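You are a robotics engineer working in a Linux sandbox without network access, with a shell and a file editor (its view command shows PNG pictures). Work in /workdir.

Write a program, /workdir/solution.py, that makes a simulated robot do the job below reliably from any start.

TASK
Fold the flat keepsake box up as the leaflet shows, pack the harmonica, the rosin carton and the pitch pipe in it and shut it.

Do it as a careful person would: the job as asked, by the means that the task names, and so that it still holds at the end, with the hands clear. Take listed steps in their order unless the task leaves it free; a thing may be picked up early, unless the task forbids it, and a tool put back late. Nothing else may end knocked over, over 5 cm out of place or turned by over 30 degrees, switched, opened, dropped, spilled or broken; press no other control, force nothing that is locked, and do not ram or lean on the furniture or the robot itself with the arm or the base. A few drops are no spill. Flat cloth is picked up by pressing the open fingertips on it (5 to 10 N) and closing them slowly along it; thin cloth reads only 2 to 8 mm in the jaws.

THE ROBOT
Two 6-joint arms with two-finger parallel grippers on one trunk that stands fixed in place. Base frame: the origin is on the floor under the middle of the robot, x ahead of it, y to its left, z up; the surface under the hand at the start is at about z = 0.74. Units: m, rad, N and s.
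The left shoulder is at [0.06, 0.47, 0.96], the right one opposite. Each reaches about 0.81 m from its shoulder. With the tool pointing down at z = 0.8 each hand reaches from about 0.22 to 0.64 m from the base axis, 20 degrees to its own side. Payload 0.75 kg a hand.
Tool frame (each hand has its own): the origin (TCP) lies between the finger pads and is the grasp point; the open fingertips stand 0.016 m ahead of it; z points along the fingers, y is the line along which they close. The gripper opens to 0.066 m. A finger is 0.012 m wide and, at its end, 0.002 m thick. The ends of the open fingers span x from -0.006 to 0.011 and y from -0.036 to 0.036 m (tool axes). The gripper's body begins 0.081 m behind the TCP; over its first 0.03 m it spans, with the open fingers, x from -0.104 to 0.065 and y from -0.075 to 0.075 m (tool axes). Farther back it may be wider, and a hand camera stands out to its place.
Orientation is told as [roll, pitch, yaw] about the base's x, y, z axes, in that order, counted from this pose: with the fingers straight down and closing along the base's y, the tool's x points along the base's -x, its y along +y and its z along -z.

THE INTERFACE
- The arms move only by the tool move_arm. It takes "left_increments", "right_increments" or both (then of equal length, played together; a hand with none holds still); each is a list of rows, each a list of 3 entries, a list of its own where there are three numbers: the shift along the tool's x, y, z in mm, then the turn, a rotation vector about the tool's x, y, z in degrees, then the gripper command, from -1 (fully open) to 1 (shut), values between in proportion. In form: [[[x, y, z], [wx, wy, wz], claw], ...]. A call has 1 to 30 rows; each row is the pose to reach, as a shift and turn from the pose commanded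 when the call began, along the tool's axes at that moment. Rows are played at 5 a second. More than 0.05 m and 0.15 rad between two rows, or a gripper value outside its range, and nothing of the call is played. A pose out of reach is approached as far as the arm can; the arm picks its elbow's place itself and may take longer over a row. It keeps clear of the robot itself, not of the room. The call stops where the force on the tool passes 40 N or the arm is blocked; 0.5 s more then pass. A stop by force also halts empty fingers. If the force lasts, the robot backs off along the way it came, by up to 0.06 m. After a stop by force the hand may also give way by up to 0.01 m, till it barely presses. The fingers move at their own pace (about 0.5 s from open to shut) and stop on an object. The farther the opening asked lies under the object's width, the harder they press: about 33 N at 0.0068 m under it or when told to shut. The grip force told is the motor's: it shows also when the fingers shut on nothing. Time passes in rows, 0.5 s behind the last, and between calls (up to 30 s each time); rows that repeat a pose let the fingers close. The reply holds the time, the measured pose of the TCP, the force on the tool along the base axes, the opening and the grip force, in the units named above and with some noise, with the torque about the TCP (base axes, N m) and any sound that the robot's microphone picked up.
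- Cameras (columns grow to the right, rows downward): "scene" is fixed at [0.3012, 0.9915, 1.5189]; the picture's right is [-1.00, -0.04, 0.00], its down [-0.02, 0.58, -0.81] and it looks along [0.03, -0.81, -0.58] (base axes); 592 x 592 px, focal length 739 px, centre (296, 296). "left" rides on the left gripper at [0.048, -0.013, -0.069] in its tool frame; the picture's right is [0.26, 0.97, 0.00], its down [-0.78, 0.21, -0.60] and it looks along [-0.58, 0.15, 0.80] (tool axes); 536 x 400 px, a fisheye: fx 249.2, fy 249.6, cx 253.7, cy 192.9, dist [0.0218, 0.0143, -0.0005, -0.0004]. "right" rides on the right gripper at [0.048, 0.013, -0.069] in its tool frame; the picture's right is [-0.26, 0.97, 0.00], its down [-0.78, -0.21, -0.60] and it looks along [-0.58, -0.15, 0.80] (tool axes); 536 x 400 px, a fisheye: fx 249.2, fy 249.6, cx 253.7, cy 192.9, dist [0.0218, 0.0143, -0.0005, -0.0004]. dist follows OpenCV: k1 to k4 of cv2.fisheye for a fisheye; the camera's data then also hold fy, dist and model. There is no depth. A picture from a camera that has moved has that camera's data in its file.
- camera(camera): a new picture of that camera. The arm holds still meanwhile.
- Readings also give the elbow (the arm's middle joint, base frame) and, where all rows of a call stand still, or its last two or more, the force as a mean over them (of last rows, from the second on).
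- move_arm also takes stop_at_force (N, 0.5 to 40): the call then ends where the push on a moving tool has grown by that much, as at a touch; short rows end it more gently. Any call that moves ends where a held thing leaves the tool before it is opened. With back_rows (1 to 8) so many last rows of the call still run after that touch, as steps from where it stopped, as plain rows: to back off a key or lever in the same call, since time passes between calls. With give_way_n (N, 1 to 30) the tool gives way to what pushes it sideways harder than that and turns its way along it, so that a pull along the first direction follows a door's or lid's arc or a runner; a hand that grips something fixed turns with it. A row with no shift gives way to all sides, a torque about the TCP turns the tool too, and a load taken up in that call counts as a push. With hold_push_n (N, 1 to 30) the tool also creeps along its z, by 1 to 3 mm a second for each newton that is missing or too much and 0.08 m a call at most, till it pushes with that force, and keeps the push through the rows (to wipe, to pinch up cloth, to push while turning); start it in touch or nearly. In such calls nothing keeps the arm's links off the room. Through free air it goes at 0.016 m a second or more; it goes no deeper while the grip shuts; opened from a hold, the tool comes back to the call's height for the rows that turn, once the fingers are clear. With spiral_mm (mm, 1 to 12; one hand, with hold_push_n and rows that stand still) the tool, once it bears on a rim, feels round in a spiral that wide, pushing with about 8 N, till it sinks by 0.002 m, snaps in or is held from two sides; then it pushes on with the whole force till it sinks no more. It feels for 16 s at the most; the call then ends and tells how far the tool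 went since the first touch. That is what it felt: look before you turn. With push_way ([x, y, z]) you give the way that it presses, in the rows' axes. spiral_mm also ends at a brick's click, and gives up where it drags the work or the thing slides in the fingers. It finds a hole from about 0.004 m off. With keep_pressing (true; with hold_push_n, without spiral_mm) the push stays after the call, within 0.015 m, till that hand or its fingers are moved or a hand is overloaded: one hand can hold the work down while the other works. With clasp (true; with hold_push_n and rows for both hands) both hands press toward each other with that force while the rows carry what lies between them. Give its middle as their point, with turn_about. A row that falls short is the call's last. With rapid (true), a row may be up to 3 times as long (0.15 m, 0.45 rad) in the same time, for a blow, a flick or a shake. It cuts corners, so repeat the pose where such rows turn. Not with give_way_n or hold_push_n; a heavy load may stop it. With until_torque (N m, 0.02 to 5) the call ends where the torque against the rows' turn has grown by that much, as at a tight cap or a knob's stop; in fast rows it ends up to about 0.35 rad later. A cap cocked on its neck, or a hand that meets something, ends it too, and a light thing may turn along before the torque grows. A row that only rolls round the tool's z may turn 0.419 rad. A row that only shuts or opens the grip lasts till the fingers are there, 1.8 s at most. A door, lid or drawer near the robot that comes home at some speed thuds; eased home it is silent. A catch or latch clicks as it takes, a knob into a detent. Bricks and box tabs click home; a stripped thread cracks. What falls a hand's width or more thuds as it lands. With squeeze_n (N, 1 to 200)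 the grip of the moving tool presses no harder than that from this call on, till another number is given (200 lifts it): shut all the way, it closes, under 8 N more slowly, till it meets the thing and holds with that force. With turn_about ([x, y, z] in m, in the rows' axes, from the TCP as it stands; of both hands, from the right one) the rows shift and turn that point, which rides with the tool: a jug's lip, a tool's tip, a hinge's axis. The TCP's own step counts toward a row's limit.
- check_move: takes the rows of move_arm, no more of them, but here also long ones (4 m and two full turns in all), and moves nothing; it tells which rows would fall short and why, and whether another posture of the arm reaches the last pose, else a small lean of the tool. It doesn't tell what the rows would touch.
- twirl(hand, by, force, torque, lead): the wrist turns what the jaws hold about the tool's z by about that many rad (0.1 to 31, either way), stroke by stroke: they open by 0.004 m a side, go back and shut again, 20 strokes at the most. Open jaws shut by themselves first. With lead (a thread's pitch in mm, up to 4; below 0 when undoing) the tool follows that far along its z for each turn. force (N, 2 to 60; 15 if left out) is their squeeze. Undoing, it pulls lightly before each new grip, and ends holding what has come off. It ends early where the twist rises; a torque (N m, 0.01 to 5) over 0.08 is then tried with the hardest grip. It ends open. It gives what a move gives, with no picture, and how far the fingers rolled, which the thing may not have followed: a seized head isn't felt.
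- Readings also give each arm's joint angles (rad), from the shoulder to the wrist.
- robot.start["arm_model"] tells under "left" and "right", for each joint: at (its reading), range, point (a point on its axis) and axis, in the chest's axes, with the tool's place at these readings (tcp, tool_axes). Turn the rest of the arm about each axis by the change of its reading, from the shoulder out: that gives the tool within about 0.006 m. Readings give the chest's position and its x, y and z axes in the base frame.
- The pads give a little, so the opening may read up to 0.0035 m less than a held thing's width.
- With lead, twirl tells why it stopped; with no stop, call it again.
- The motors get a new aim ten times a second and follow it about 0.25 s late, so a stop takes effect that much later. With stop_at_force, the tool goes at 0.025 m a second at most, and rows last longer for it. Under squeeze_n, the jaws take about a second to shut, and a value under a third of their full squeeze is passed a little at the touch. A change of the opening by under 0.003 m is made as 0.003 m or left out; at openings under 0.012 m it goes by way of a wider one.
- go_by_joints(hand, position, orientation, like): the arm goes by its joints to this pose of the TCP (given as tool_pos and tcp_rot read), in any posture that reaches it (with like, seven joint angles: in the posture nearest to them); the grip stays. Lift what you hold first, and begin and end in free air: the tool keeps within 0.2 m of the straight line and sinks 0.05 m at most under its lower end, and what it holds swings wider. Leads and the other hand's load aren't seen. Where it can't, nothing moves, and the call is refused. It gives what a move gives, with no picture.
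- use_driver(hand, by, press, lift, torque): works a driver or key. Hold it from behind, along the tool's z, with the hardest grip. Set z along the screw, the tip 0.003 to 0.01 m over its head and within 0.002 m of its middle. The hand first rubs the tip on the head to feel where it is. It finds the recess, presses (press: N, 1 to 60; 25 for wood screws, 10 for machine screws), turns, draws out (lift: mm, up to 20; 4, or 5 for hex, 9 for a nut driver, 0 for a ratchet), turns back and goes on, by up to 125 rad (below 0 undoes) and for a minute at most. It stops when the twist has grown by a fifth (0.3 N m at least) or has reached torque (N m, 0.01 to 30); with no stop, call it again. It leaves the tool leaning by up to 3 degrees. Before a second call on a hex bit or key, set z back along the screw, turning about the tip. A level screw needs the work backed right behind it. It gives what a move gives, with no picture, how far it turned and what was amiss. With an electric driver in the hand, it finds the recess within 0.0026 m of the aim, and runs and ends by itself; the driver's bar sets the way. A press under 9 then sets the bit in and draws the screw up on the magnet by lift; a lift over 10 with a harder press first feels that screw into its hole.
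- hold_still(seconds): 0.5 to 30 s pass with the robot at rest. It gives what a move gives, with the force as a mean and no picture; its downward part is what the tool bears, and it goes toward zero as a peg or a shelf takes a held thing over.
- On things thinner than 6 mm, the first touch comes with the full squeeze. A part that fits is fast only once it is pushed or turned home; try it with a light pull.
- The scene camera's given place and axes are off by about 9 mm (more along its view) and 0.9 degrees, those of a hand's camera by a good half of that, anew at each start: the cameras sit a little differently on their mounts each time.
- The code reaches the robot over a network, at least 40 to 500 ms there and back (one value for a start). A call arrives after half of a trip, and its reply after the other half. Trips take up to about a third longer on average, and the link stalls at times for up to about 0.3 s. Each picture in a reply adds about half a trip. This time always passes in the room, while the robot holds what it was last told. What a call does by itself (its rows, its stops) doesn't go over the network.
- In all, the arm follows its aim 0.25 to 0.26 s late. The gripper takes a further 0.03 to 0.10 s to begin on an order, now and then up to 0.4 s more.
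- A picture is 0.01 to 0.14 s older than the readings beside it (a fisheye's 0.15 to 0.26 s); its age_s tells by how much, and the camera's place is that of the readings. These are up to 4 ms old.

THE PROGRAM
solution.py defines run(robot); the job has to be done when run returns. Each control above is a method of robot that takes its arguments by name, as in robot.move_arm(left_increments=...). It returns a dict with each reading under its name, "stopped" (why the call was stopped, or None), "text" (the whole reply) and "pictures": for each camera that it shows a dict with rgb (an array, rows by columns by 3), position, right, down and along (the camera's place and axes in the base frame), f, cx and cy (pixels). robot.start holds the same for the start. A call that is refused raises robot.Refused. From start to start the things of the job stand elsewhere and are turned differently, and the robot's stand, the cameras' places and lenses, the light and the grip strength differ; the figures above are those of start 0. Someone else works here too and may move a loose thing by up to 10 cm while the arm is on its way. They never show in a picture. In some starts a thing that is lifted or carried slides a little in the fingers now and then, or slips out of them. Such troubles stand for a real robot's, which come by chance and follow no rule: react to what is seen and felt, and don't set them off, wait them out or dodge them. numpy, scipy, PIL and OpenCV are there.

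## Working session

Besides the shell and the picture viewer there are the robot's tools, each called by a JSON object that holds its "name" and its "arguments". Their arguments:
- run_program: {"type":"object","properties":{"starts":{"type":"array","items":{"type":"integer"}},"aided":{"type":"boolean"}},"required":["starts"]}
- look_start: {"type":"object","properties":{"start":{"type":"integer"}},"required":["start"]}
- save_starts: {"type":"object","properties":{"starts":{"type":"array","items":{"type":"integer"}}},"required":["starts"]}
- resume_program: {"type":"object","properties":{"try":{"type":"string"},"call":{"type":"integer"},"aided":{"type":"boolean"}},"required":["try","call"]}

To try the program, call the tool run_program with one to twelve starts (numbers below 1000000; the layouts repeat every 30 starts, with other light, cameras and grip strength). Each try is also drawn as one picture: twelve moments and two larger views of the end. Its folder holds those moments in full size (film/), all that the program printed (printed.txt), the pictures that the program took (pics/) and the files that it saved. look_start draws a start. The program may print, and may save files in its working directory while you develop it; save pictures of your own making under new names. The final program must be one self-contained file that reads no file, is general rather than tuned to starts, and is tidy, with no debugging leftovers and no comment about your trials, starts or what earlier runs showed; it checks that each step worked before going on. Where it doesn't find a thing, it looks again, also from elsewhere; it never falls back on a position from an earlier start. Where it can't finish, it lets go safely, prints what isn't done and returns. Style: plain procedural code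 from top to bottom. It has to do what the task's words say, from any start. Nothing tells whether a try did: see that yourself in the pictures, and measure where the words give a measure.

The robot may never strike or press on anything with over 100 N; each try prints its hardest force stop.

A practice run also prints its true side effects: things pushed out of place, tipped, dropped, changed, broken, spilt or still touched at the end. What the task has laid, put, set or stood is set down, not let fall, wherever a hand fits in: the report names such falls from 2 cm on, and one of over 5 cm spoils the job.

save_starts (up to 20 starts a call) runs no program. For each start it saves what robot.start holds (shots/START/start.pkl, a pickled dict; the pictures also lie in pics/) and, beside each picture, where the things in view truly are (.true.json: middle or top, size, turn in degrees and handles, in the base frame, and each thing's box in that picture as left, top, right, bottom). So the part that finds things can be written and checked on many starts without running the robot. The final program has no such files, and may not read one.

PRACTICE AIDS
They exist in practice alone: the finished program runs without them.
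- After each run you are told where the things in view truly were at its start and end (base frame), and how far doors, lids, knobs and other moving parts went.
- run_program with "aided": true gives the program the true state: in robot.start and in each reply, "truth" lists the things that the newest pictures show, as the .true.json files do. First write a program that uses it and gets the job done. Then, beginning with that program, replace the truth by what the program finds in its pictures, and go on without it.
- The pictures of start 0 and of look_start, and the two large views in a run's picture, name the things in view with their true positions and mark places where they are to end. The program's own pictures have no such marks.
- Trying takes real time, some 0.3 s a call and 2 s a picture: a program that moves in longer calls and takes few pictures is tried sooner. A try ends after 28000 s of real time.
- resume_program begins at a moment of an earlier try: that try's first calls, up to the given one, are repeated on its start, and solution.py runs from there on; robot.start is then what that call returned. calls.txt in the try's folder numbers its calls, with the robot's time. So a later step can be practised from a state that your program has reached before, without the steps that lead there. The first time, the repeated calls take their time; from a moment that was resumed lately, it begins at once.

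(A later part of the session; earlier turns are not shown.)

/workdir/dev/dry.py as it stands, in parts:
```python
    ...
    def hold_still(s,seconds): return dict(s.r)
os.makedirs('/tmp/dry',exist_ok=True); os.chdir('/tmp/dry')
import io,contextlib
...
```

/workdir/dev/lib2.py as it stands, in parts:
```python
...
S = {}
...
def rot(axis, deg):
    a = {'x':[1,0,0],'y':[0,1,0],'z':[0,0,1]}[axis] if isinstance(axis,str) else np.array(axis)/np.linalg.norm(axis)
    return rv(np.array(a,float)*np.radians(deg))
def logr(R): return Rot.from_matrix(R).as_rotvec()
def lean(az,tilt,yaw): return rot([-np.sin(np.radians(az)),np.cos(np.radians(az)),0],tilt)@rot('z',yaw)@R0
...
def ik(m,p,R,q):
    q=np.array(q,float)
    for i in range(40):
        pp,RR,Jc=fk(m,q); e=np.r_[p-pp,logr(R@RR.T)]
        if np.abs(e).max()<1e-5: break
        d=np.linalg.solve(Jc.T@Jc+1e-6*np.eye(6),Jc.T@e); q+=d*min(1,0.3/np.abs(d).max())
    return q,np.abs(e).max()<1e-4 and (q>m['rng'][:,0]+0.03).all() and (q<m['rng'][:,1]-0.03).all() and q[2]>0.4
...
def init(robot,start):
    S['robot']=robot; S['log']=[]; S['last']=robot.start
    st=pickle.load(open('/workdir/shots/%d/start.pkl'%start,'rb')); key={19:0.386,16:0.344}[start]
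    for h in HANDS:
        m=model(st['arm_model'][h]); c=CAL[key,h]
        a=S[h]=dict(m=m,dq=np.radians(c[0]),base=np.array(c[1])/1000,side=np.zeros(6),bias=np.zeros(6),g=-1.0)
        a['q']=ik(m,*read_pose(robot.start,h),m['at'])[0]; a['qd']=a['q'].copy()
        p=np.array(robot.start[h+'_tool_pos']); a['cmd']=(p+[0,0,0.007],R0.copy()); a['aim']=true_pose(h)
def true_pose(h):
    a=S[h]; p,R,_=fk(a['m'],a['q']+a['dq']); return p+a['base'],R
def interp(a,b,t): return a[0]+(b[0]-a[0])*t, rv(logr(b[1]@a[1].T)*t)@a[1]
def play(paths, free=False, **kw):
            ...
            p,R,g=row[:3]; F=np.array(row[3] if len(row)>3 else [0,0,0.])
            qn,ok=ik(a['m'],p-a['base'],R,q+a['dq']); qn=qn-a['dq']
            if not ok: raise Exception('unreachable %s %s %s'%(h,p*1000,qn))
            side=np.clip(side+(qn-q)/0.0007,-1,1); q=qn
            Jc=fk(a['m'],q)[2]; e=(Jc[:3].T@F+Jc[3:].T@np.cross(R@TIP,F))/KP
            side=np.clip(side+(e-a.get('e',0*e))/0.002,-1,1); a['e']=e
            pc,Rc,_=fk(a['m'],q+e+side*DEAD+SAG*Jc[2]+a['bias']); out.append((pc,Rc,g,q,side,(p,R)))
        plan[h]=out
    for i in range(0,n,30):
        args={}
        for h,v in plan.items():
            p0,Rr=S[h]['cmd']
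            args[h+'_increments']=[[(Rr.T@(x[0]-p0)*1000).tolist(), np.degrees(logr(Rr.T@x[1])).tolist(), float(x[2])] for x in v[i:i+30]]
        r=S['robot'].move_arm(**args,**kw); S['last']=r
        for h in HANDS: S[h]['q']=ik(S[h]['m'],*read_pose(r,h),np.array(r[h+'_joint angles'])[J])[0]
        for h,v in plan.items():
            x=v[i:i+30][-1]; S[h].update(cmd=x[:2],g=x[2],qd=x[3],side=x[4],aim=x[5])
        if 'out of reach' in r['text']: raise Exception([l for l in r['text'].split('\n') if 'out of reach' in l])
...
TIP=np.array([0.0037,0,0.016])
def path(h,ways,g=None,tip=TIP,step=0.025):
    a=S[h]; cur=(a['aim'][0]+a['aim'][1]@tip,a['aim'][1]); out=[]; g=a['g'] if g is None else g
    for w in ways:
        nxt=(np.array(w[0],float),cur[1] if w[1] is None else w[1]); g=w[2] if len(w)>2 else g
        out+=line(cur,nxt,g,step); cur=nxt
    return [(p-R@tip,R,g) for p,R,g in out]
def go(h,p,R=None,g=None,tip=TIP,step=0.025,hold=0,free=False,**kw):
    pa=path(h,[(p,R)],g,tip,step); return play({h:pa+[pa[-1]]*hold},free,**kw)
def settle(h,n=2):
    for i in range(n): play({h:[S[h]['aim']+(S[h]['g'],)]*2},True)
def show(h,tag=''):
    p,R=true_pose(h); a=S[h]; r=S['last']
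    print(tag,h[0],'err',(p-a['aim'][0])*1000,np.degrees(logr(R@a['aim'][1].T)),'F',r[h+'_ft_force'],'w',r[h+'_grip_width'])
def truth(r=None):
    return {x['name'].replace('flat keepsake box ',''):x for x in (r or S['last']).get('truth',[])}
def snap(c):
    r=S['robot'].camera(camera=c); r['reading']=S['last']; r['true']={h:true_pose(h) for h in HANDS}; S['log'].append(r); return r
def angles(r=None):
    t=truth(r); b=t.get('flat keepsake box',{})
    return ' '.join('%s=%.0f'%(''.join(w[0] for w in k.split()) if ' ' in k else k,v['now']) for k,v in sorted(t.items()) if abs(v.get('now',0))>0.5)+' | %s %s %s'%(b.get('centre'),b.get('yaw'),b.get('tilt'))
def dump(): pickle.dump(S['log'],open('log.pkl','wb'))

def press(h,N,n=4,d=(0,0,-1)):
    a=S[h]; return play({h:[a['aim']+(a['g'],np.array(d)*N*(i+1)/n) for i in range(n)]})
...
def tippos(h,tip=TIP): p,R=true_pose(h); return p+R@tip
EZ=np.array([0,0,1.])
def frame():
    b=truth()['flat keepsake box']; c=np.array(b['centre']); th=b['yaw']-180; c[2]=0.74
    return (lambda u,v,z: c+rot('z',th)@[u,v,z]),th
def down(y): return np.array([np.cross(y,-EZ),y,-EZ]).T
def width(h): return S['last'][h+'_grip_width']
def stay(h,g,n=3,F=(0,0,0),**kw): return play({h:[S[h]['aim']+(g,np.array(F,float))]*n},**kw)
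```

View /workdir/v/a.png

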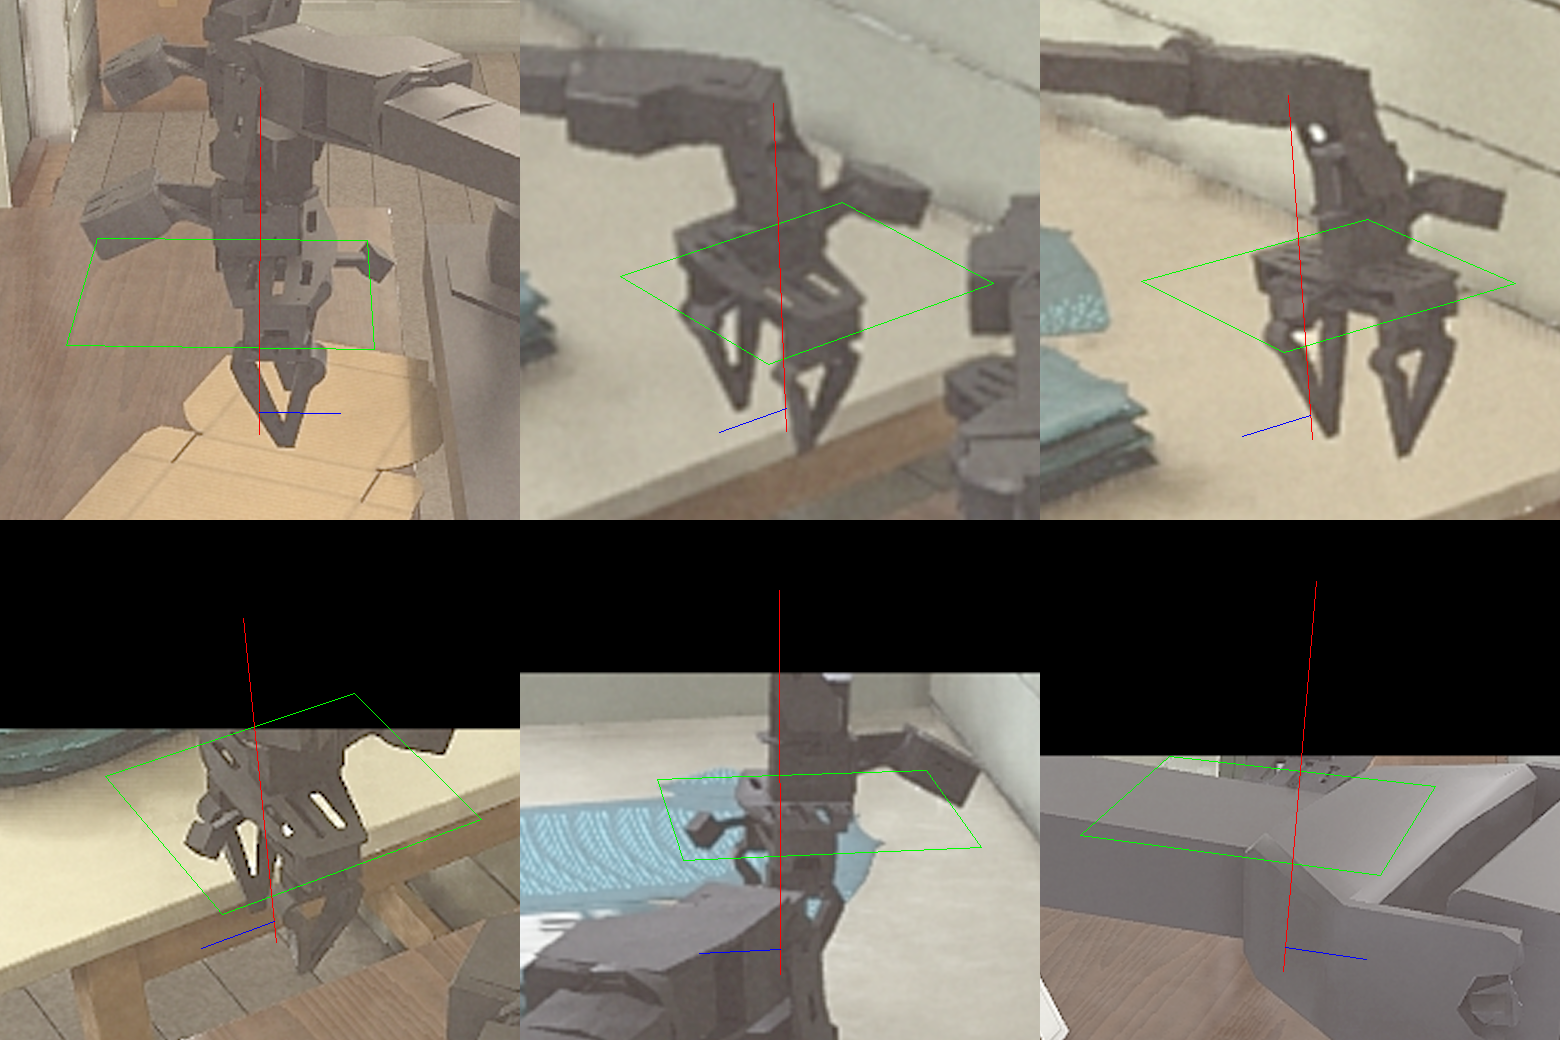

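```bash
cd /workdir; cat > dev/prim.py <<'EOF'
def claw(w): return float(np.clip(1-w/0.033,-1,1))
def tipat(s,w): return np.array([0.0037,s*w/2,0.016])
def ang(name): return truth().get(name,{}).get('now',np.nan)
def ff(h): return S['last'][h+'_finger_force']
def drag(h,c1,th1,at=(0,-0.04),N=12):
    B,th=frame(); R=lambda t: down(rot('z',t)@[0,1,0]); P=B(*at,0.003)
    go(h,P+[0,0,0.08],R(th),g=-1,free=True); go(h,P+[0,0,0.012],free=True); settle(h,1); go(h,P,step=0.004); press(h,N)
    P0=tippos(h); P1=np.r_[c1,0.743]+rot('z',th1)@[*at,0]+(P0-P)*[1,1,0]; d=P1-P; L=np.linalg.norm(d); n=int(max(L/0.012,abs(th1-th)/3,2))+1
    F=-EZ*N+d/L*0.4*N
    play({h:[(P+d*k-R(th+(th1-th)*k)@TIP,R(th+(th1-th)*k),-1,F) for k in np.linspace(0,1,n+1)]}); show(h,'drag'); print(angles())
    go(h,tippos(h)+[0,0,0.01],step=0.003); go(h,tippos(h)+[0,0,0.1]); print(angles(snap(h)))
def pump(h,hinge,nrm,s,W,amax,name):
    B,th=frame(); P=B(*hinge,0.003); n=rot('z',th)@[*nrm,0]
    RR=lambda t: rot(np.cross(n,EZ),t)@down(s*n)
    row=lambda Q,t,w,N,g=None: (Q-RR(t)@tipat(-s,w),RR(t),claw(w) if g is None else g,-EZ*N)
    w=min(0.066,W+0.0145); out=tipat(s,w); E=P+n*(W+0.004); E[2]=0.74; t=-5.5
    go(h,E+[0,0,0.08],RR(t),g=claw(w),tip=out,free=True); go(h,E+[0,0,0.012],tip=out,free=True); settle(h,1)
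    go(h,E,tip=out,step=0.004); press(h,20); z0=tippos(h,out)[2]; t=-2.5
    for i in range(6):
        play({h:[(E-RR(t)@out,RR(t),claw(w),-EZ*20)]*2}); e=(tippos(h,out)[2]-z0)*1000
        print('seat t %.1f true %.1f e %.2f'%(t,s*np.degrees(np.arcsin(true_pose(h)[1][2,1])),e))
        if 0.1<e<0.75: break
        t+=0.5 if e<=0.1 else (0.45-e)/1.15
    stay(h,1,4,-EZ*20,squeeze_n=15); w=width(h)
    Q=S[h]['aim'][0]+S[h]['aim'][1]@tipat(-s,w); Q[2]=0.743; print(name,'w',w)
    r=play({h:[row(Q,tt,w,20,1) for tt in np.r_[np.arange(t+2,8,2),np.arange(10,46.1,4)]]}); print('stroke',width(h),ang(name),r[h+'_ft_force']); t=46
    for k in range(2):
        stay(h,1,1); go(h,tippos(h)+[0,0,0.004],g=-1,hold=2); go(h,P+n*(W+0.006-0.033)*(1-k)+[0,0,0.06],RR(0)); print('rest',angles(snap(h)))
        B,th=frame(); P=B(*hinge,0.003); a=ang(name); d=min(W,0.066-0.005-W*np.cos(np.radians(a))); Q=P-n*d; inn=tipat(-s,0.066)
        go(h,Q+[0,0,0.06],tip=inn,free=True); go(h,Q+[0,0,0.012],tip=inn,free=True); settle(h,1); go(h,Q,tip=inn,step=0.004); press(h,18)
        if k==0:
            stay(h,1,3,-EZ*18,squeeze_n=9); w=width(h); print('w',w)
            r=play({h:[row(Q,tt,w*(1-tt/200),18,1) for tt in np.linspace(3,50,14)]}); print('wide',width(h),ff(h),ang(name),r[h+'_ft_force'])
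            w=width(h); end=0.004
        else:
            r=play({h:[row(Q,tt,0.066,18) for tt in np.linspace(3,50,12)]}); w=0.066; print('tilted',ang(name))
            b=np.radians(180-amax); end=(d*np.sin(b)+0.003)/np.sin(b+np.radians(50))
        while w>end:
            ws=[max(w-0.004*i,end) for i in (1,2)]; w=ws[-1]
            r=play({h:[row(Q,50,x,18) for x in ws]},squeeze_n=25); print('  w %.1f %.1f f %.1f a %.1f'%(w*1000,width(h)*1000,ff(h),ang(name)),(tippos(h,tipat(-s,width(h)))-frame()[0](*hinge,0.003))*1000)
    stay(h,S[h]['g'],1); go(h,tippos(h)+[0,0,0.004],g=-1,hold=2); go(h,P+[0,0,0.08],RR(0)); print('end',angles(snap(h)))
EOF
cat > dev/e13.py <<'EOF'
def run(robot):
    init(robot,19); h='right'
    drag(h,(0.395,-0.19),0)
    pump(h,(0.0915,-0.02),(1,0),-1,0.0515,152,'left side')
    pump(h,(-0.0915,-0.02),(-1,0),1,0.0515,165,'right side')
    dump()
EOF
cat dev/lib2.py dev/prim.py dev/e13.py > solution.py; sed -i 's/^os.makedirs/for t in st["truth"]:\n    if t["name"]=="flat keepsake box" and len(sys.argv)>2: t["centre"]=[float(sys.argv[2]),float(sys.argv[3]),0.741]; t["yaw"]=180+float(sys.argv[4])\nos.makedirs/' dev/dry.py; python3 dev/dry.py 19 0.395 -0.19 0 | tail -5
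```

```text
Traceback (most recent call last):
  File "/workdir/dev/dry.py", line 31, in <module>
    with contextlib.redirect_stdout(io.StringIO()): runpy.run_path('/workdir/solution.py')['run'](r)
                                                    ~~~~~~~~~~~~~~~~~~~~~~~~~~~~~~~~~~~~~~~~~~~~~^^^
  File "/workdir/solution.py", line 162, in run
    pump(h,(0.0915,-0.02),(1,0),-1,0.0515,152,'left side')
    ~~~~^^^^^^^^^^^^^^^^^^^^^^^^^^^^^^^^^^^^^^^^^^^^^^^^^^
  File "/workdir/solution.py", line 145, in pump
    stay(h,1,1); go(h,tippos(h)+[0,0,0.004],g=-1,hold=2); go(h,P+n*(W+0.006-0.033)*(1-k)+[0,0,0.06],RR(0)); print('rest',angles(snap(h)))
    ~~~~^^^^^^^
  File "/workdir/solution.py", line 117, in stay
    def stay(h,g,n=3,F=(0,0,0),**kw): return play({h:[S[h]['aim']+(g,np.array(F,float))]*n},**kw)
                                             ~~~~^^^^^^^^^^^^^^^^^^^^^^^^^^^^^^^^^^^^^^^^^^^^^^^^
  File "/workdir/solution.py", line 66, in play
    r=S['robot'].move_arm(**args,**kw); S['last']=r
  File "/workdir/dev/dry.py", line 20, in move_arm
    assert np.linalg.norm(cur[0]-prev[0])<0.05 and np.linalg.norm(L.logr(cur[1]@prev[1].T))<0.15 and -1<=g<=1,('row too long',h,cur[0]-prev[0])
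           ^^^^^^^^^^^^^^^^^^^^^^^^^^^^^^^^^^^^^^^^^^^^^^^^^^^^^^^^^^^^^^^^^^^^^^^^^^^^^^^^^^^^^^^^^^^^^^^^^^
AssertionError: ('row too long', 'right', array([0., 0., 0.]))
```

```bash
cd /workdir; python3 - <<'EOF'
s=open('dev/lib2.py').read()
s=s.replace("""    for i in range(0,n,30):
        args={}""","""    fine={h:[] for h in plan}
    for i in range(n):
        prev={h:(plan[h][i-1][:2] if i else S[h]['cmd']) for h in plan}
        k=int(max(max(np.linalg.norm(plan[h][i][0]-prev[h][0])/0.045,np.linalg.norm(logr(plan[h][i][1]@prev[h][1].T))/0.14) for h in plan))+1
        for h in plan: fine[h]+=[interp(prev[h],plan[h][i],(j+1)/k)+plan[h][i][2:] for j in range(k)]
    plan=fine; n=len(fine[h])
    for i in range(0,n,30):
        args={}""")
open('dev/lib2.py','w').write(s)
EOF
cat dev/lib2.py dev/prim.py dev/e13.py > solution.py;  python3 dev/dry.py 19 0.395 -0.19 0 | tail -5
```

```text
dry ok 94 moves
```

{"name": "run_program", "arguments": {"starts": [19], "aided": true}}

```text
start 19: the program crashed; ended at 94 s after 54 calls; force stops 0; side effects: none; picture: runs/019_start19/film.png
truly, at the start (base frame, m): flat keepsake box middle [0.386, -0.026, 0.741], turned 179.0 degrees; harmonica middle [0.341, 0.387, 0.749], turned -59.0 degrees; flat keepsake box inside top [0.386, -0.027, 0.743], turned 179.0 degrees; rosin carton middle [0.276, 0.246, 0.749], turned -162.0 degrees; pitch pipe middle [0.443, 0.278, 0.748], turned 76.0 degrees; flat keepsake box right side middle [0.269, -0.023, 0.741], turned to 0.0 degrees (shut 90.0, open 0.0); flat keepsake box right front ear middle [0.272, 0.1, 0.741], turned to -0.0 degrees (shut 90.0, open 0.0); flat keepsake box front wall middle [0.389, 0.097, 0.741], turned to -0.0 degrees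 (shut 90.0, open 0.0); flat keepsake box wall top middle [0.39, 0.125, 0.741], turned to -0.0 degrees (shut 90.0, open 0.0); flat keepsake box inner wall middle [0.39, 0.154, 0.741], turned to 0.0 degrees (shut 90.0, open 0.0); flat keepsake box right back ear middle [0.266, -0.144, 0.741], turned to 0.0 degrees (shut 90.0, open 0.0); flat keepsake box back wall middle [0.383, -0.148, 0.741], turned to -0.0 degrees (shut 90.0, open 0.0); flat keepsake box left side middle [0.503, -0.029, 0.741], turned to 0.0 degrees (shut 90.0, open 0.0); flat keepsake box left front ear middle [0.506, 0.094, 0.741], turned to -0.0 degrees (shut 90.0, open 0.0); flat keepsake box left back ear middle [0.5, -0.15, 0.741], turned to 0.0 degrees (shut 90.0, open 0.0); flat keepsake box right lid wing middle [0.272, -0.265, 0.741], turned to 0.0 degrees (shut 90.0, open 0.0)
truly, at the end (base frame, m): flat keepsake box middle [0.336, -0.177, 0.742], turned -177.0 degrees; harmonica middle [0.341, 0.387, 0.749], turned -59.0 degrees; flat keepsake box inside top [0.336, -0.179, 0.743], turned -177.0 degrees; rosin carton middle [0.276, 0.246, 0.749], turned -162.0 degrees; pitch pipe middle [0.443, 0.278, 0.748], turned 76.0 degrees; flat keepsake box right side middle [0.219, -0.183, 0.742], turned to 0.0 degrees (shut 90.0, open 0.0); flat keepsake box right back ear middle [0.226, -0.305, 0.742], turned to -0.3 degrees (shut 90.0, open 0.0); flat keepsake box right front ear middle [0.213, -0.061, 0.742], turned to 0.7 degrees (shut 90.0, open 0.0); flat keepsake box back wall middle [0.343, -0.299, 0.742], turned to -0.4 degrees (shut 90.0, open 0.0); flat keepsake box front wall middle [0.33, -0.055, 0.742], turned to 0.2 degrees (shut 90.0, open 0.0); flat keepsake box wall top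 middle [0.328, -0.026, 0.742], turned to 0.2 degrees (shut 90.0, open 0.0); flat keepsake box right lid wing middle [0.243, -0.425, 0.742], turned to 0.0 degrees (shut 90.0, open 0.0); flat keepsake box inner wall middle [0.327, 0.002, 0.742], turned to 0.1 degrees (shut 90.0, open 0.0); flat keepsake box left side middle [0.453, -0.17, 0.746], turned to 9.8 degrees (shut 90.0, open 0.0); flat keepsake box lid middle [0.35, -0.416, 0.741], turned to 0.3 degrees (shut 90.0, open 0.0); flat keepsake box left back ear middle [0.46, -0.292, 0.746], turned to -0.0 degrees (shut 90.0, open 0.0)
truly, parts that move: flat keepsake box right side turns from 90 (shut) to 0 (open) degrees: 0 at the start, 0 to 0.1 on the way, 0 at the end; flat keepsake box right front ear turns from 90 (shut) to 0 (open) degrees: -0 at the start, -0 to 1.2 on the way, 0.7 at the end; flat keepsake box front wall turns from 90 (shut) to 0 (open) degrees: -0 at the start, -0 to 1.3 on the way, 0.2 at the end; flat keepsake box wall top turns from 90 (shut) to 0 (open) degrees: -0 at the start, -0 to 0.2 on the way, 0.2 at the end; flat keepsake box inner wall turns from 90 (shut) to 0 (open) degrees: 0 at the start, 0 to 0.1 on the way, 0.1 at the end; flat keepsake box right back ear turns from 90 (shut) to 0 (open) degrees: 0 at the start, -0.3 to 0 on the way, -0.3 at the end; flat keepsake box back wall turns from 90 (shut) to 0 (open) degrees: -0 at the start, -2.2 to 0.1 on the way, -0.4 at the end; flat keepsake box left side turns from 90 (shut) to 0 (open) degrees: 0 at the start, 0 to 9.9 on the way, 9.8 at the end
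drag r err [-0.9 -3.7 -1. ] [-0.8  0.   1. ] F [3.3, 7.0, 2.0] w 0.066
 | [0.392, -0.173, 0.741] 179.0 0
 | [0.392, -0.173, 0.742] 179.0 0
seat t -2.5 true -3.1 e 0.19
left side w 0.0438
stroke 0.0016 0.9 [0.1, 0.4, 13.0]
rest ls=4 | [0.381, -0.176, 0.742] 179.0 0
w 0.0644
wide 0.0194 0.0 7.6 [0.2, 1.2, 15.0]
  w 11.4 13.4 f 0.0 a 7.6 [-8.   1.8 -0.1]
  w 4.0 2.4 f 0.1 a 7.6 [-7.4  1.4 -0. ]
rest fw=1 lfe=1 ls=8 | [0.357, -0.177, 0.742] -179.0 0
tilted 9.9
  w 58.0 55.6 f 0.1 a 9.9 [-12.4  -2.1  -0.4]
  w 50.0 48.2 f 0.1 a 9.9 [-12.9  -1.6  -0.3]
  w 42.0 42.8 f 0.1 a 9.9 [-12.5  -1.6  -0.2]
  w 34.0 35.4 f 0.1 a 9.9 [-12.8  -0.7  -0.2]
  w 26.0 23.8 f 0.0 a 9.9 [-12.4  -0.2  -0.3]
  w 18.0 18.4 f 0.0 a 9.9 [-12.1  -0.2  -0.3]
  w 10.0 8.0 f 0.1 a 9.9 [-12.6  -0.8  -0.1]
  w 7.8 11.0 f 0.0 a 9.9 [-12.7  -0.8   0. ]
end lfe=1 ls=10 | [0.336, -0.177, 0.742] -177.0 0
Traceback (most recent call last):
  File "solution.py", line 169, in run
    pump(h,(-0.0915,-0.02),(-1,0),1,0.0515,165,'right side')
    ~~~~^^^^^^^^^^^^^^^^^^^^^^^^^^^^^^^^^^^^^^^^^^^^^^^^^^^^
  File "solution.py", line 140, in pump
    go(h,E+[0,0,0.08],RR(t),g=claw(w),tip=out,free=True); go(h,E+[0,0,0.012],tip=out,free=True); settle(h,1)
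                                                          ~~^^^^^^^^^^^^^^^^^^^^^^^^^^^^^^^^^^^
  File "solution.py", line 97, in go
    pa=path(h,[(p,R)],g,tip,step); return play({h:pa+[pa[-1]]*hold},free,**kw)
                                          ~~~~^^^^^^^^^^^^^^^^^^^^^^^^^^^^^^^^
  File "solution.py", line 76, in play
    if 'out of reach' in r['text']: raise Exception([l for l in r['text'].split('\n') if 'out of reach' in l])
                                    ^^^^^^^^^^^^^^^^^^^^^^^^^^^^^^^^^^^^^^^^^^^^^^^^^^^^^^^^^^^^^^^^^^^^^^^^^^
Exception: ["right hand out of reach, approached as far as the arm can: row 1 (row 1: the arm would meet the robot's body; short by 0.017 m and 0.017 rad)"]
```

```bash
cd /workdir; cat > dev/prim.py <<'EOF'
def claw(w): return float(np.clip(1-w/0.033,-1,1))
def tipat(s,w): return np.array([0.0037,s*w/2,0.016])
def ang(name): return truth().get(name,{}).get('now',np.nan)
def ff(h): return S['last'][h+'_finger_force']
def liftoff(h,dz=0.08):
    go(h,tippos(h)+[0,0,0.008],step=0.003); go(h,tippos(h)+[0,0,dz])
def drag(h,c1,th1,at=(0,-0.04),N=16):
    B,th=frame(); R=lambda t: down(rot('z',t)@[0,1,0]); P=B(*at,0.003)
    go(h,P+[0,0,0.08],R(th),g=-1,free=True); go(h,P+[0,0,0.012],free=True); settle(h,1); go(h,P,step=0.004); press(h,N)
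    P0=tippos(h); P1=np.r_[c1,0.743]+rot('z',th1)@[*at,0]+(P0-P)*[1,1,0]; d=P1-P; L=np.linalg.norm(d); n=int(max(L/0.012,abs(th1-th)/3,2))+1
    F=-EZ*N+d/L*0.35*N
    play({h:[(P+d*k-R(th+(th1-th)*k)@TIP,R(th+(th1-th)*k),-1,F) for k in np.linspace(0,1,n+1)]}); show(h,'drag'); print(angles())
    liftoff(h); print(angles(snap(h)))
def pump(h,hinge,nrm,s,W,amax,name):
    B,th=frame(); P=B(*hinge,0.003); n=rot('z',th)@[*nrm,0]
    RR=lambda t: rot(np.cross(n,EZ),t)@down(s*n)
    row=lambda Q,t,w,N,g=None: (Q-RR(t)@tipat(-s,w),RR(t),claw(w) if g is None else g,-EZ*N)
    rel=lambda: (tippos(h,tipat(-s,width(h)))-frame()[0](*hinge,0.003))@n*1000
    w=wo=min(0.066,W+0.0145); out=tipat(s,w); E=P+n*(W+0.003); E[2]=0.74; t=-5.5; N=22
    go(h,E+[0,0,0.08],RR(t),g=claw(w),tip=out,free=True); go(h,E+[0,0,0.012],tip=out,free=True); settle(h,1)
    go(h,E,tip=out,step=0.004); press(h,N); z0=tippos(h,out)[2]; t=-1.8
    for i in range(6):
        play({h:[(E-RR(t)@out,RR(t),claw(w),-EZ*N)]*2}); e=(tippos(h,out)[2]-z0)*1000
        print('seat t %.1f true %.1f e %.2f'%(t,s*np.degrees(np.arcsin(true_pose(h)[1][2,1]))*-1*-1,e))
        if 0.45<e<1.4: break
        t+=0.7 if e<=0.45 else (0.9-e)/1.15
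    stay(h,1,4,-EZ*N,squeeze_n=14); w=width(h)
    Q=S[h]['aim'][0]+S[h]['aim'][1]@tipat(-s,w); Q[2]=0.743; t-=(e-0.1)/1.15
    play({h:[row(Q,t,w,N,1)]*2}); print(name,'w',w,width(h),'e %.2f'%((tippos(h,tipat(s,width(h)))[2]-z0)*1000),'in %.1f'%rel())
    r=play({h:[row(Q,tt,w,N,1) for tt in np.arange(t+2,12,2)]}); print('lift',width(h),ang(name),'in %.1f'%rel())
    r=play({h:[row(Q,tt,w,N,1) for tt in np.arange(14,46.1,4)]},squeeze_n=19); print('stroke',width(h),ang(name),'in %.1f'%rel(),r[h+'_ft_force']); t=46
    if width(h)<W-0.014: print('LOST'); liftoff(h); return False
    for k in range(5):
        Q=tippos(h,tipat(-s,width(h))); Q[2]=0.743; w=width(h)
        r=play({h:[row(Q,t,x,12) for x in np.linspace(w+0.004,wo,2+int((wo-w)/0.008))]+[row(Q,t,wo,12)]+[row(Q,tt,wo,12) for tt in np.linspace(t,-1,10)]}); print('rest',ang(name),'in %.1f'%rel())
        w=wo
        while w>0:
            ws=[max(w-0.004*i,0) for i in (1,2,3)]; w=ws[-1]
            play({h:[row(Q,0,x,14) for x in ws]},squeeze_n=14)
            if width(h)>w+0.004: break
        w=width(h); print('closed',w,ff(h),ang(name)); t=48
        if w<0.008: break
        r=play({h:[row(Q,tt,w,16,1) for tt in np.linspace(0,t,13)]}); print('stroke',width(h),ang(name),'in %.1f'%rel(),r[h+'_ft_force'])
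    P=tippos(h); P[2]=0.743; up=np.array([0.0037,0,0.022])
    r=play({h:[(P-RR(tt)@up,RR(tt),1,-EZ*4) for tt in np.r_[0,0,np.linspace(4,48,12)]]},squeeze_n=30); print('pinch',width(h),ang(name),angles())
    play({h:[(P-RR(tt)@up,RR(tt),1) for tt in np.linspace(44,-10,10)]}); print('back',ang(name)); d=W-0.005; Q=P-n*d
    go(h,P+[0,0,0.004],RR(0),g=-1,hold=2); print('rest',ang(name)); inn=tipat(-s,0.066)
    go(h,Q+[0,0,0.004],tip=inn,step=0.005); go(h,Q,tip=inn); press(h,20)
    r=play({h:[row(Q,tt,0.066,20) for tt in np.linspace(3,50,12)]}); w=0.066; print('tilted',ang(name),'in %.1f'%rel())
    b=np.radians(180-amax); end=(d*np.sin(b)+0.003)/np.sin(b+np.radians(50))
    while w>end:
        ws=[max(w-0.004*i,end) for i in (1,2,3)]; w=ws[-1]
        r=play({h:[row(Q,50,x,22) for x in ws]},squeeze_n=25); print('  w %.1f %.1f f %.1f a %.1f in %.1f'%(w*1000,width(h)*1000,ff(h),ang(name),rel()),r[h+'_ft_force'])
    play({h:[row(Q,50,x,16) for x in np.linspace(w+0.004,0.066,8)]+[row(Q,tt,0.066,10) for tt in np.linspace(46,0,10)]})
    liftoff(h); print('end',angles(snap(h))); return True
EOF
cat > dev/e13.py <<'EOF'
def run(robot):
    init(robot,19); h='right'
    drag(h,(0.40,-0.19),0)
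    pump(h,(0.0915,-0.02),(1,0),-1,0.0515,152,'left side')
    pump(h,(-0.0915,-0.02),(-1,0),1,0.0515,165,'right side')
    dump()
EOF
cat dev/lib2.py dev/prim.py dev/e13.py > solution.py;  python3 dev/dry.py 19 0.395 -0.19 0 | tail -5
```

```text
dry ok 42 moves
```

{"name": "run_program", "arguments": {"starts": [19], "aided": true}}

```text
start 19: the program ran to its end; ended at 135 s after 67 calls; force stops 1, the hardest at 40 N; side effects: none; picture: runs/020_start19/film.png
truly, at the start (base frame, m): flat keepsake box middle [0.386, -0.026, 0.741], turned 179.0 degrees; harmonica middle [0.341, 0.387, 0.749], turned -59.0 degrees; flat keepsake box inside top [0.386, -0.027, 0.743], turned 179.0 degrees; rosin carton middle [0.276, 0.246, 0.749], turned -162.0 degrees; pitch pipe middle [0.443, 0.278, 0.748], turned 76.0 degrees; flat keepsake box right side middle [0.269, -0.023, 0.741], turned to 0.0 degrees (shut 90.0, open 0.0); flat keepsake box right front ear middle [0.272, 0.1, 0.741], turned to -0.0 degrees (shut 90.0, open 0.0); flat keepsake box front wall middle [0.389, 0.097, 0.741], turned to -0.0 degrees (shut 90.0, open 0.0); flat keepsake box wall top middle [0.39, 0.125, 0.741], turned to -0.0 degrees (shut 90.0, open 0.0); flat keepsake box inner wall middle [0.39, 0.154, 0.741], turned to 0.0 degrees (shut 90.0, open 0.0); flat keepsake box right back ear middle [0.266, -0.144, 0.741], turned to 0.0 degrees (shut 90.0, open 0.0); flat keepsake box back wall middle [0.383, -0.148, 0.741], turned to -0.0 degrees (shut 90.0, open 0.0); flat keepsake box left side middle [0.503, -0.029, 0.741], turned to 0.0 degrees (shut 90.0, open 0.0); flat keepsake box left front ear middle [0.506, 0.094, 0.741], turned to -0.0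 degrees (shut 90.0, open 0.0); flat keepsake box left back ear middle [0.5, -0.15, 0.741], turned to 0.0 degrees (shut 90.0, open 0.0); flat keepsake box right lid wing middle [0.272, -0.265, 0.741], turned to 0.0 degrees (shut 90.0, open 0.0)
truly, at the end (base frame, m): flat keepsake box middle [0.397, -0.184, 0.742], turned 177.0 degrees; harmonica middle [0.341, 0.387, 0.749], turned -59.0 degrees; flat keepsake box inside top [0.397, -0.185, 0.743], turned 177.0 degrees; rosin carton middle [0.276, 0.246, 0.749], turned -162.0 degrees; pitch pipe middle [0.443, 0.278, 0.748], turned 76.0 degrees; flat keepsake box right side middle [0.304, -0.179, 0.767], turned to 86.2 degrees (shut 90.0, open 0.0); flat keepsake box right back ear middle [0.282, -0.295, 0.766], turned to -35.5 degrees (shut 90.0, open 0.0); flat keepsake box back wall middle [0.392, -0.306, 0.741], turned to -0.0 degrees (shut 90.0, open 0.0); flat keepsake box right front ear middle [0.293, -0.062, 0.766], turned to -35.5 degrees (shut 90.0, open 0.0); flat keepsake box front wall middle [0.403, -0.062, 0.742], turned to 0.2 degrees (shut 90.0, open 0.0); flat keepsake box wall top middle [0.404, -0.033, 0.742], turned to -0.0 degrees (shut 90.0, open 0.0); flat keepsake box left side middle [0.514, -0.189, 0.742], turned to 1.2 degrees (shut 90.0, open 0.0); flat keepsake box right lid wing middle [0.279, -0.421, 0.742], turned to 0.4 degrees (shut 90.0, open 0.0); flat keepsake box left back ear middle [0.509, -0.311, 0.743], turned to 1.0 degrees (shut 90.0, open 0.0); flat keepsake box inner wall middle [0.405, -0.004, 0.742], turned to -0.0 degrees (shut 90.0, open 0.0); flat keepsake box lid middle [0.386, -0.423, 0.741], turned to 0.0 degrees (shut 90.0, open 0.0)
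truly, parts that move: flat keepsake box right side turns from 90 (shut) to 0 (open) degrees: 0 at the start, 0 to 155.3 on the way, 86.2 at the end; flat keepsake box right front ear turns from 90 (shut) to 0 (open) degrees: -0 at the start, -64.4 to -0 on the way, -35.5 at the end; flat keepsake box front wall turns from 90 (shut) to 0 (open) degrees: -0 at the start, -0 to 0.6 on the way, 0.2 at the end; flat keepsake box wall top turns from 90 (shut) to 0 (open) degrees: -0 at the start, -0 to -0 on the way, -0 at the end; flat keepsake box inner wall turns from 90 (shut) to 0 (open) degrees: 0 at the start, 0 to 0 on the way, -0 at the end; flat keepsake box right back ear turns from 90 (shut) to 0 (open) degrees: 0 at the start, -64.3 to 0 on the way, -35.5 at the end; flat keepsake box back wall turns from 90 (shut) to 0 (open) degrees: -0 at the start, -0 to 0.1 on the way, -0 at the end; flat keepsake box left side turns from 90 (shut) to 0 (open) degrees: 0 at the start, -0.1 to 1.5 on the way, 1.2 at the end
drag r err [-1.9 -3.3 -0.9] [-0.8  0.   1.1] F [5.7, 9.9, 6.2] w 0.066
 | [0.396, -0.175, 0.741] 178.0 0
 | [0.396, -0.176, 0.742] 178.0 0
seat t -1.8 true -2.1 e 0.29
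seat t -1.1 true -1.3 e 0.19
seat t -0.4 true -0.9 e 0.06
seat t 0.3 true -0.2 e 0.06
seat t 1.0 true 0.5 e 0.76
left side w 0.0 0.0 e 0.07 in 5.4
lift 0.0 -0.0 in 5.1
stroke 0.0 -0.0 in 5.4 [-1.9, -0.9, 27.5]
LOST
seat t -1.8 true -1.8 e 0.70
right side w 0.0588 0.049 e 1.14 in -0.2
lift 0.0468 13.7 in 0.9
stroke 0.0468 46.1 in -1.8 [-14.2, -6.3, 29.5]
rest 18.5 in -1.6
closed 0.047 12.2 18.5
stroke 0.0452 65.5 in -3.1 [-14.8, -9.5, 29.1]
rest 31.1 in -1.8
closed 0.0404 12.1 33.4
stroke 0.0376 82.1 in -4.4 [-9.6, -5.4, 27.6]
rest 38.9 in -3.0
STOPPED stopped in row 3 (right hand): the held thing left the tool; the commanded pose is now the measured one
STOPPED stopped in row 3 (right hand): the held thing left the tool; the commanded pose is now the measured one
STOPPED stopped in row 3 (right hand): the held thing left the tool; the commanded pose is now the measured one
closed 0.0024 13.3 87.8
pinch 0.015 113.8 fw=1 ls=1 rs=114 | [0.4, -0.178, 0.742] 177.0 0
back 77.3
rest 60.9
tilted 94.1 in -45.7
  w 54.0 51.2 f 0.0 a 110.1 in -45.6 [-14.2, -6.9, 30.1]
  w 42.0 38.4 f 0.0 a 124.7 in -45.8 [-14.9, -7.0, 31.0]
  w 30.0 27.8 f 0.0 a 138.4 in -46.2 [-16.0, -8.8, 31.1]
STOPPED stopped in row 3 (right hand): the force on the tool passed its limit at 40 N (the readings are from after the stop); the commanded pose is now the measured one
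  w 18.0 20.8 f 16.9 a 149.5 in -45.3 [4.2, 1.6, -0.2]
STOPPED stopped in row 3 (right hand): the held thing left the tool; the commanded pose is now the measured one
  w 16.6 17.6 f 3.0 a 155.3 in -45.5 [-6.6, -3.7, 3.5]
end lbe=1 ls=1 rbe=-36 rfe=-36 rs=86 | [0.397, -0.184, 0.742] 177.0 0
```

```bash
cd /workdir; python3 - <<'EOF'
s=open('dev/prim.py').read()
s=s.replace("E=P+n*(W+0.003)","E=P+n*(W+0.007)")
s=s.replace("row=lambda Q,t,w,N,g=None: (Q-RR(t)@tipat(-s,w),","row=lambda Q,t,w,N,g=None: (Q+EZ*0.002*np.sin(np.radians(max(t,0)))-RR(t)@tipat(-s,w),")
s=s.replace("np.r_[0,0,np.linspace(4,48,12)]","np.r_[0,0,np.linspace(4,32,8)]").replace("np.linspace(44,-10,10)","np.linspace(28,-10,8)")
s=s.replace("press(h,20)\n    r=play({h:[row(Q,tt,0.066,20)","press(h,16)\n    r=play({h:[row(Q,tt,0.066,16)").replace("row(Q,50,x,22) for x in ws","row(Q,50,x,17) for x in ws")
s+='''
def pin(h,u,v,R,N=14):
    B,th=frame(); P=B(u,v,0.003)
    go(h,P+[0,0,0.09],R,g=1,free=True); go(h,P+[0,0,0.012],free=True); settle(h,1); go(h,P+[0,0,0.001],step=0.004); press(h,N)
def feasible(h,rows):
    a=S[h]; q=a['qd']
    for r in rows:
        q,ok=ik(a['m'],r[0],r[1],q)
        if not ok: return False
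    return True
def ear(h,su,sv,bmax=157):
    B,th=frame(); name=('left' if su>0 else 'right')+(' front' if sv>0 else ' back')+' ear'; b0=ang(name); sa=np.radians(ang(name.split()[0]+' side'))
    H=B(su*(0.0915+0.04*np.cos(sa)),sv*0.0932,0.034); U=rot('z',th)@[su,0,0]; V=rot('z',th)@[0,sv,0]
    def pose(b,s,dz=0):
        d=V*np.cos(np.radians(b))-U*np.sin(np.radians(b)); return H+d*0.040+EZ*dz,down(s*np.cross(EZ,d))
    bs=np.linspace(b0,bmax,int((bmax-b0)/7)+2)
    for s in (1,-1):
        if feasible(h,path(h,[pose(b0,s,0.05)]+[pose(b,s) for b in bs])): break
    go(h,*pose(b0,s,0.05),g=claw(0.04),free=True); settle(h,1); go(h,*pose(b0,s),step=0.012); stay(h,1,3,squeeze_n=20); print(name,s,'w',width(h),angles())
    for part in np.array_split(bs,2):
        play({h:path(h,[pose(b,s) for b in part])}); show(h); print(angles())
    play({h:path(h,[pose(b,s) for b in np.linspace(bmax,92,9)])}); stay(h,claw(0.024),2); go(h,*pose(92,s,0.05)); print('end',angles(snap(h)))
class Count:
    def __init__(s,robot,n=0): s.r=robot; s.n=n; s.start=robot.start
    def __getattr__(s,k):
        f=getattr(s.r,k)
        def g(**kw): s.n+=1; return f(**kw)
        return g
def ck(name):
    pickle.dump(({k:v for k,v in S.items() if k not in('robot','log')},S['robot'].n),open('ck_%s.pkl'%name,'wb')); print('CHECKPOINT',name,S['robot'].n)
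def resume(robot,run,name):
    st,n=pickle.load(open('/workdir/runs/%s/ck_%s.pkl'%(run,name),'rb')); S.update(st); S['robot']=Count(robot,n); S['log']=[]
'''
open('dev/prim.py','w').write(s)
EOF
cat > dev/e13.py <<'EOF'
def run(robot):
    init(Count(robot),19); h='right'
    drag(h,(0.40,-0.215),0)
    pump(h,(0.0915,-0.02),(1,0),-1,0.0515,160,'left side'); ck('far')
    pump(h,(-0.0915,-0.02),(-1,0),1,0.0515,160,'right side'); ck('sides')
    dump()
    pin('left',0,0.195,lean(100,40,0)); show('left')
    ear(h,1,-1); ear(h,-1,-1); ck('backears'); dump()
    ear(h,-1,1); ear(h,1,1); ck('ears'); dump()
EOF
cat dev/lib2.py dev/prim.py dev/e13.py > solution.py;  python3 dev/dry.py 19 0.395 -0.2 0 | tail -5
```

```text
Traceback (most recent call last):
  File "/workdir/dev/dry.py", line 31, in <module>
    with contextlib.redirect_stdout(io.StringIO()): runpy.run_path('/workdir/solution.py')['run'](r)
                                                    ~~~~~~~~~~~~~~~~~~~~~~~~~~~~~~~~~~~~~~~~~~~~~^^^
  File "/workdir/solution.py", line 219, in run
    ear(h,-1,1); ear(h,1,1); ck('ears'); dump()
                 ~~~^^^^^^^
  File "/workdir/solution.py", line 197, in ear
    go(h,*pose(b0,s,0.05),g=claw(0.04),free=True); settle(h,1); go(h,*pose(b0,s),step=0.012); stay(h,1,3,squeeze_n=20); print(name,s,'w',width(h),angles())
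    ~~^^^^^^^^^^^^^^^^^^^^^^^^^^^^^^^^^^^^^^^^^^^
  File "/workdir/solution.py", line 97, in go
    pa=path(h,[(p,R)],g,tip,step); return play({h:pa+[pa[-1]]*hold},free,**kw)
                                          ~~~~^^^^^^^^^^^^^^^^^^^^^^^^^^^^^^^^
  File "/workdir/solution.py", line 55, in play
    if not ok: raise Exception('unreachable %s %s %s'%(h,p*1000,qn))
               ^^^^^^^^^^^^^^^^^^^^^^^^^^^^^^^^^^^^^^^^^^^^^^^^^^^^^
Exception: unreachable right [512.9 -73.1 840. ] [ 0.7  1.1  0.5 -0.1  1.6  2.2]
```

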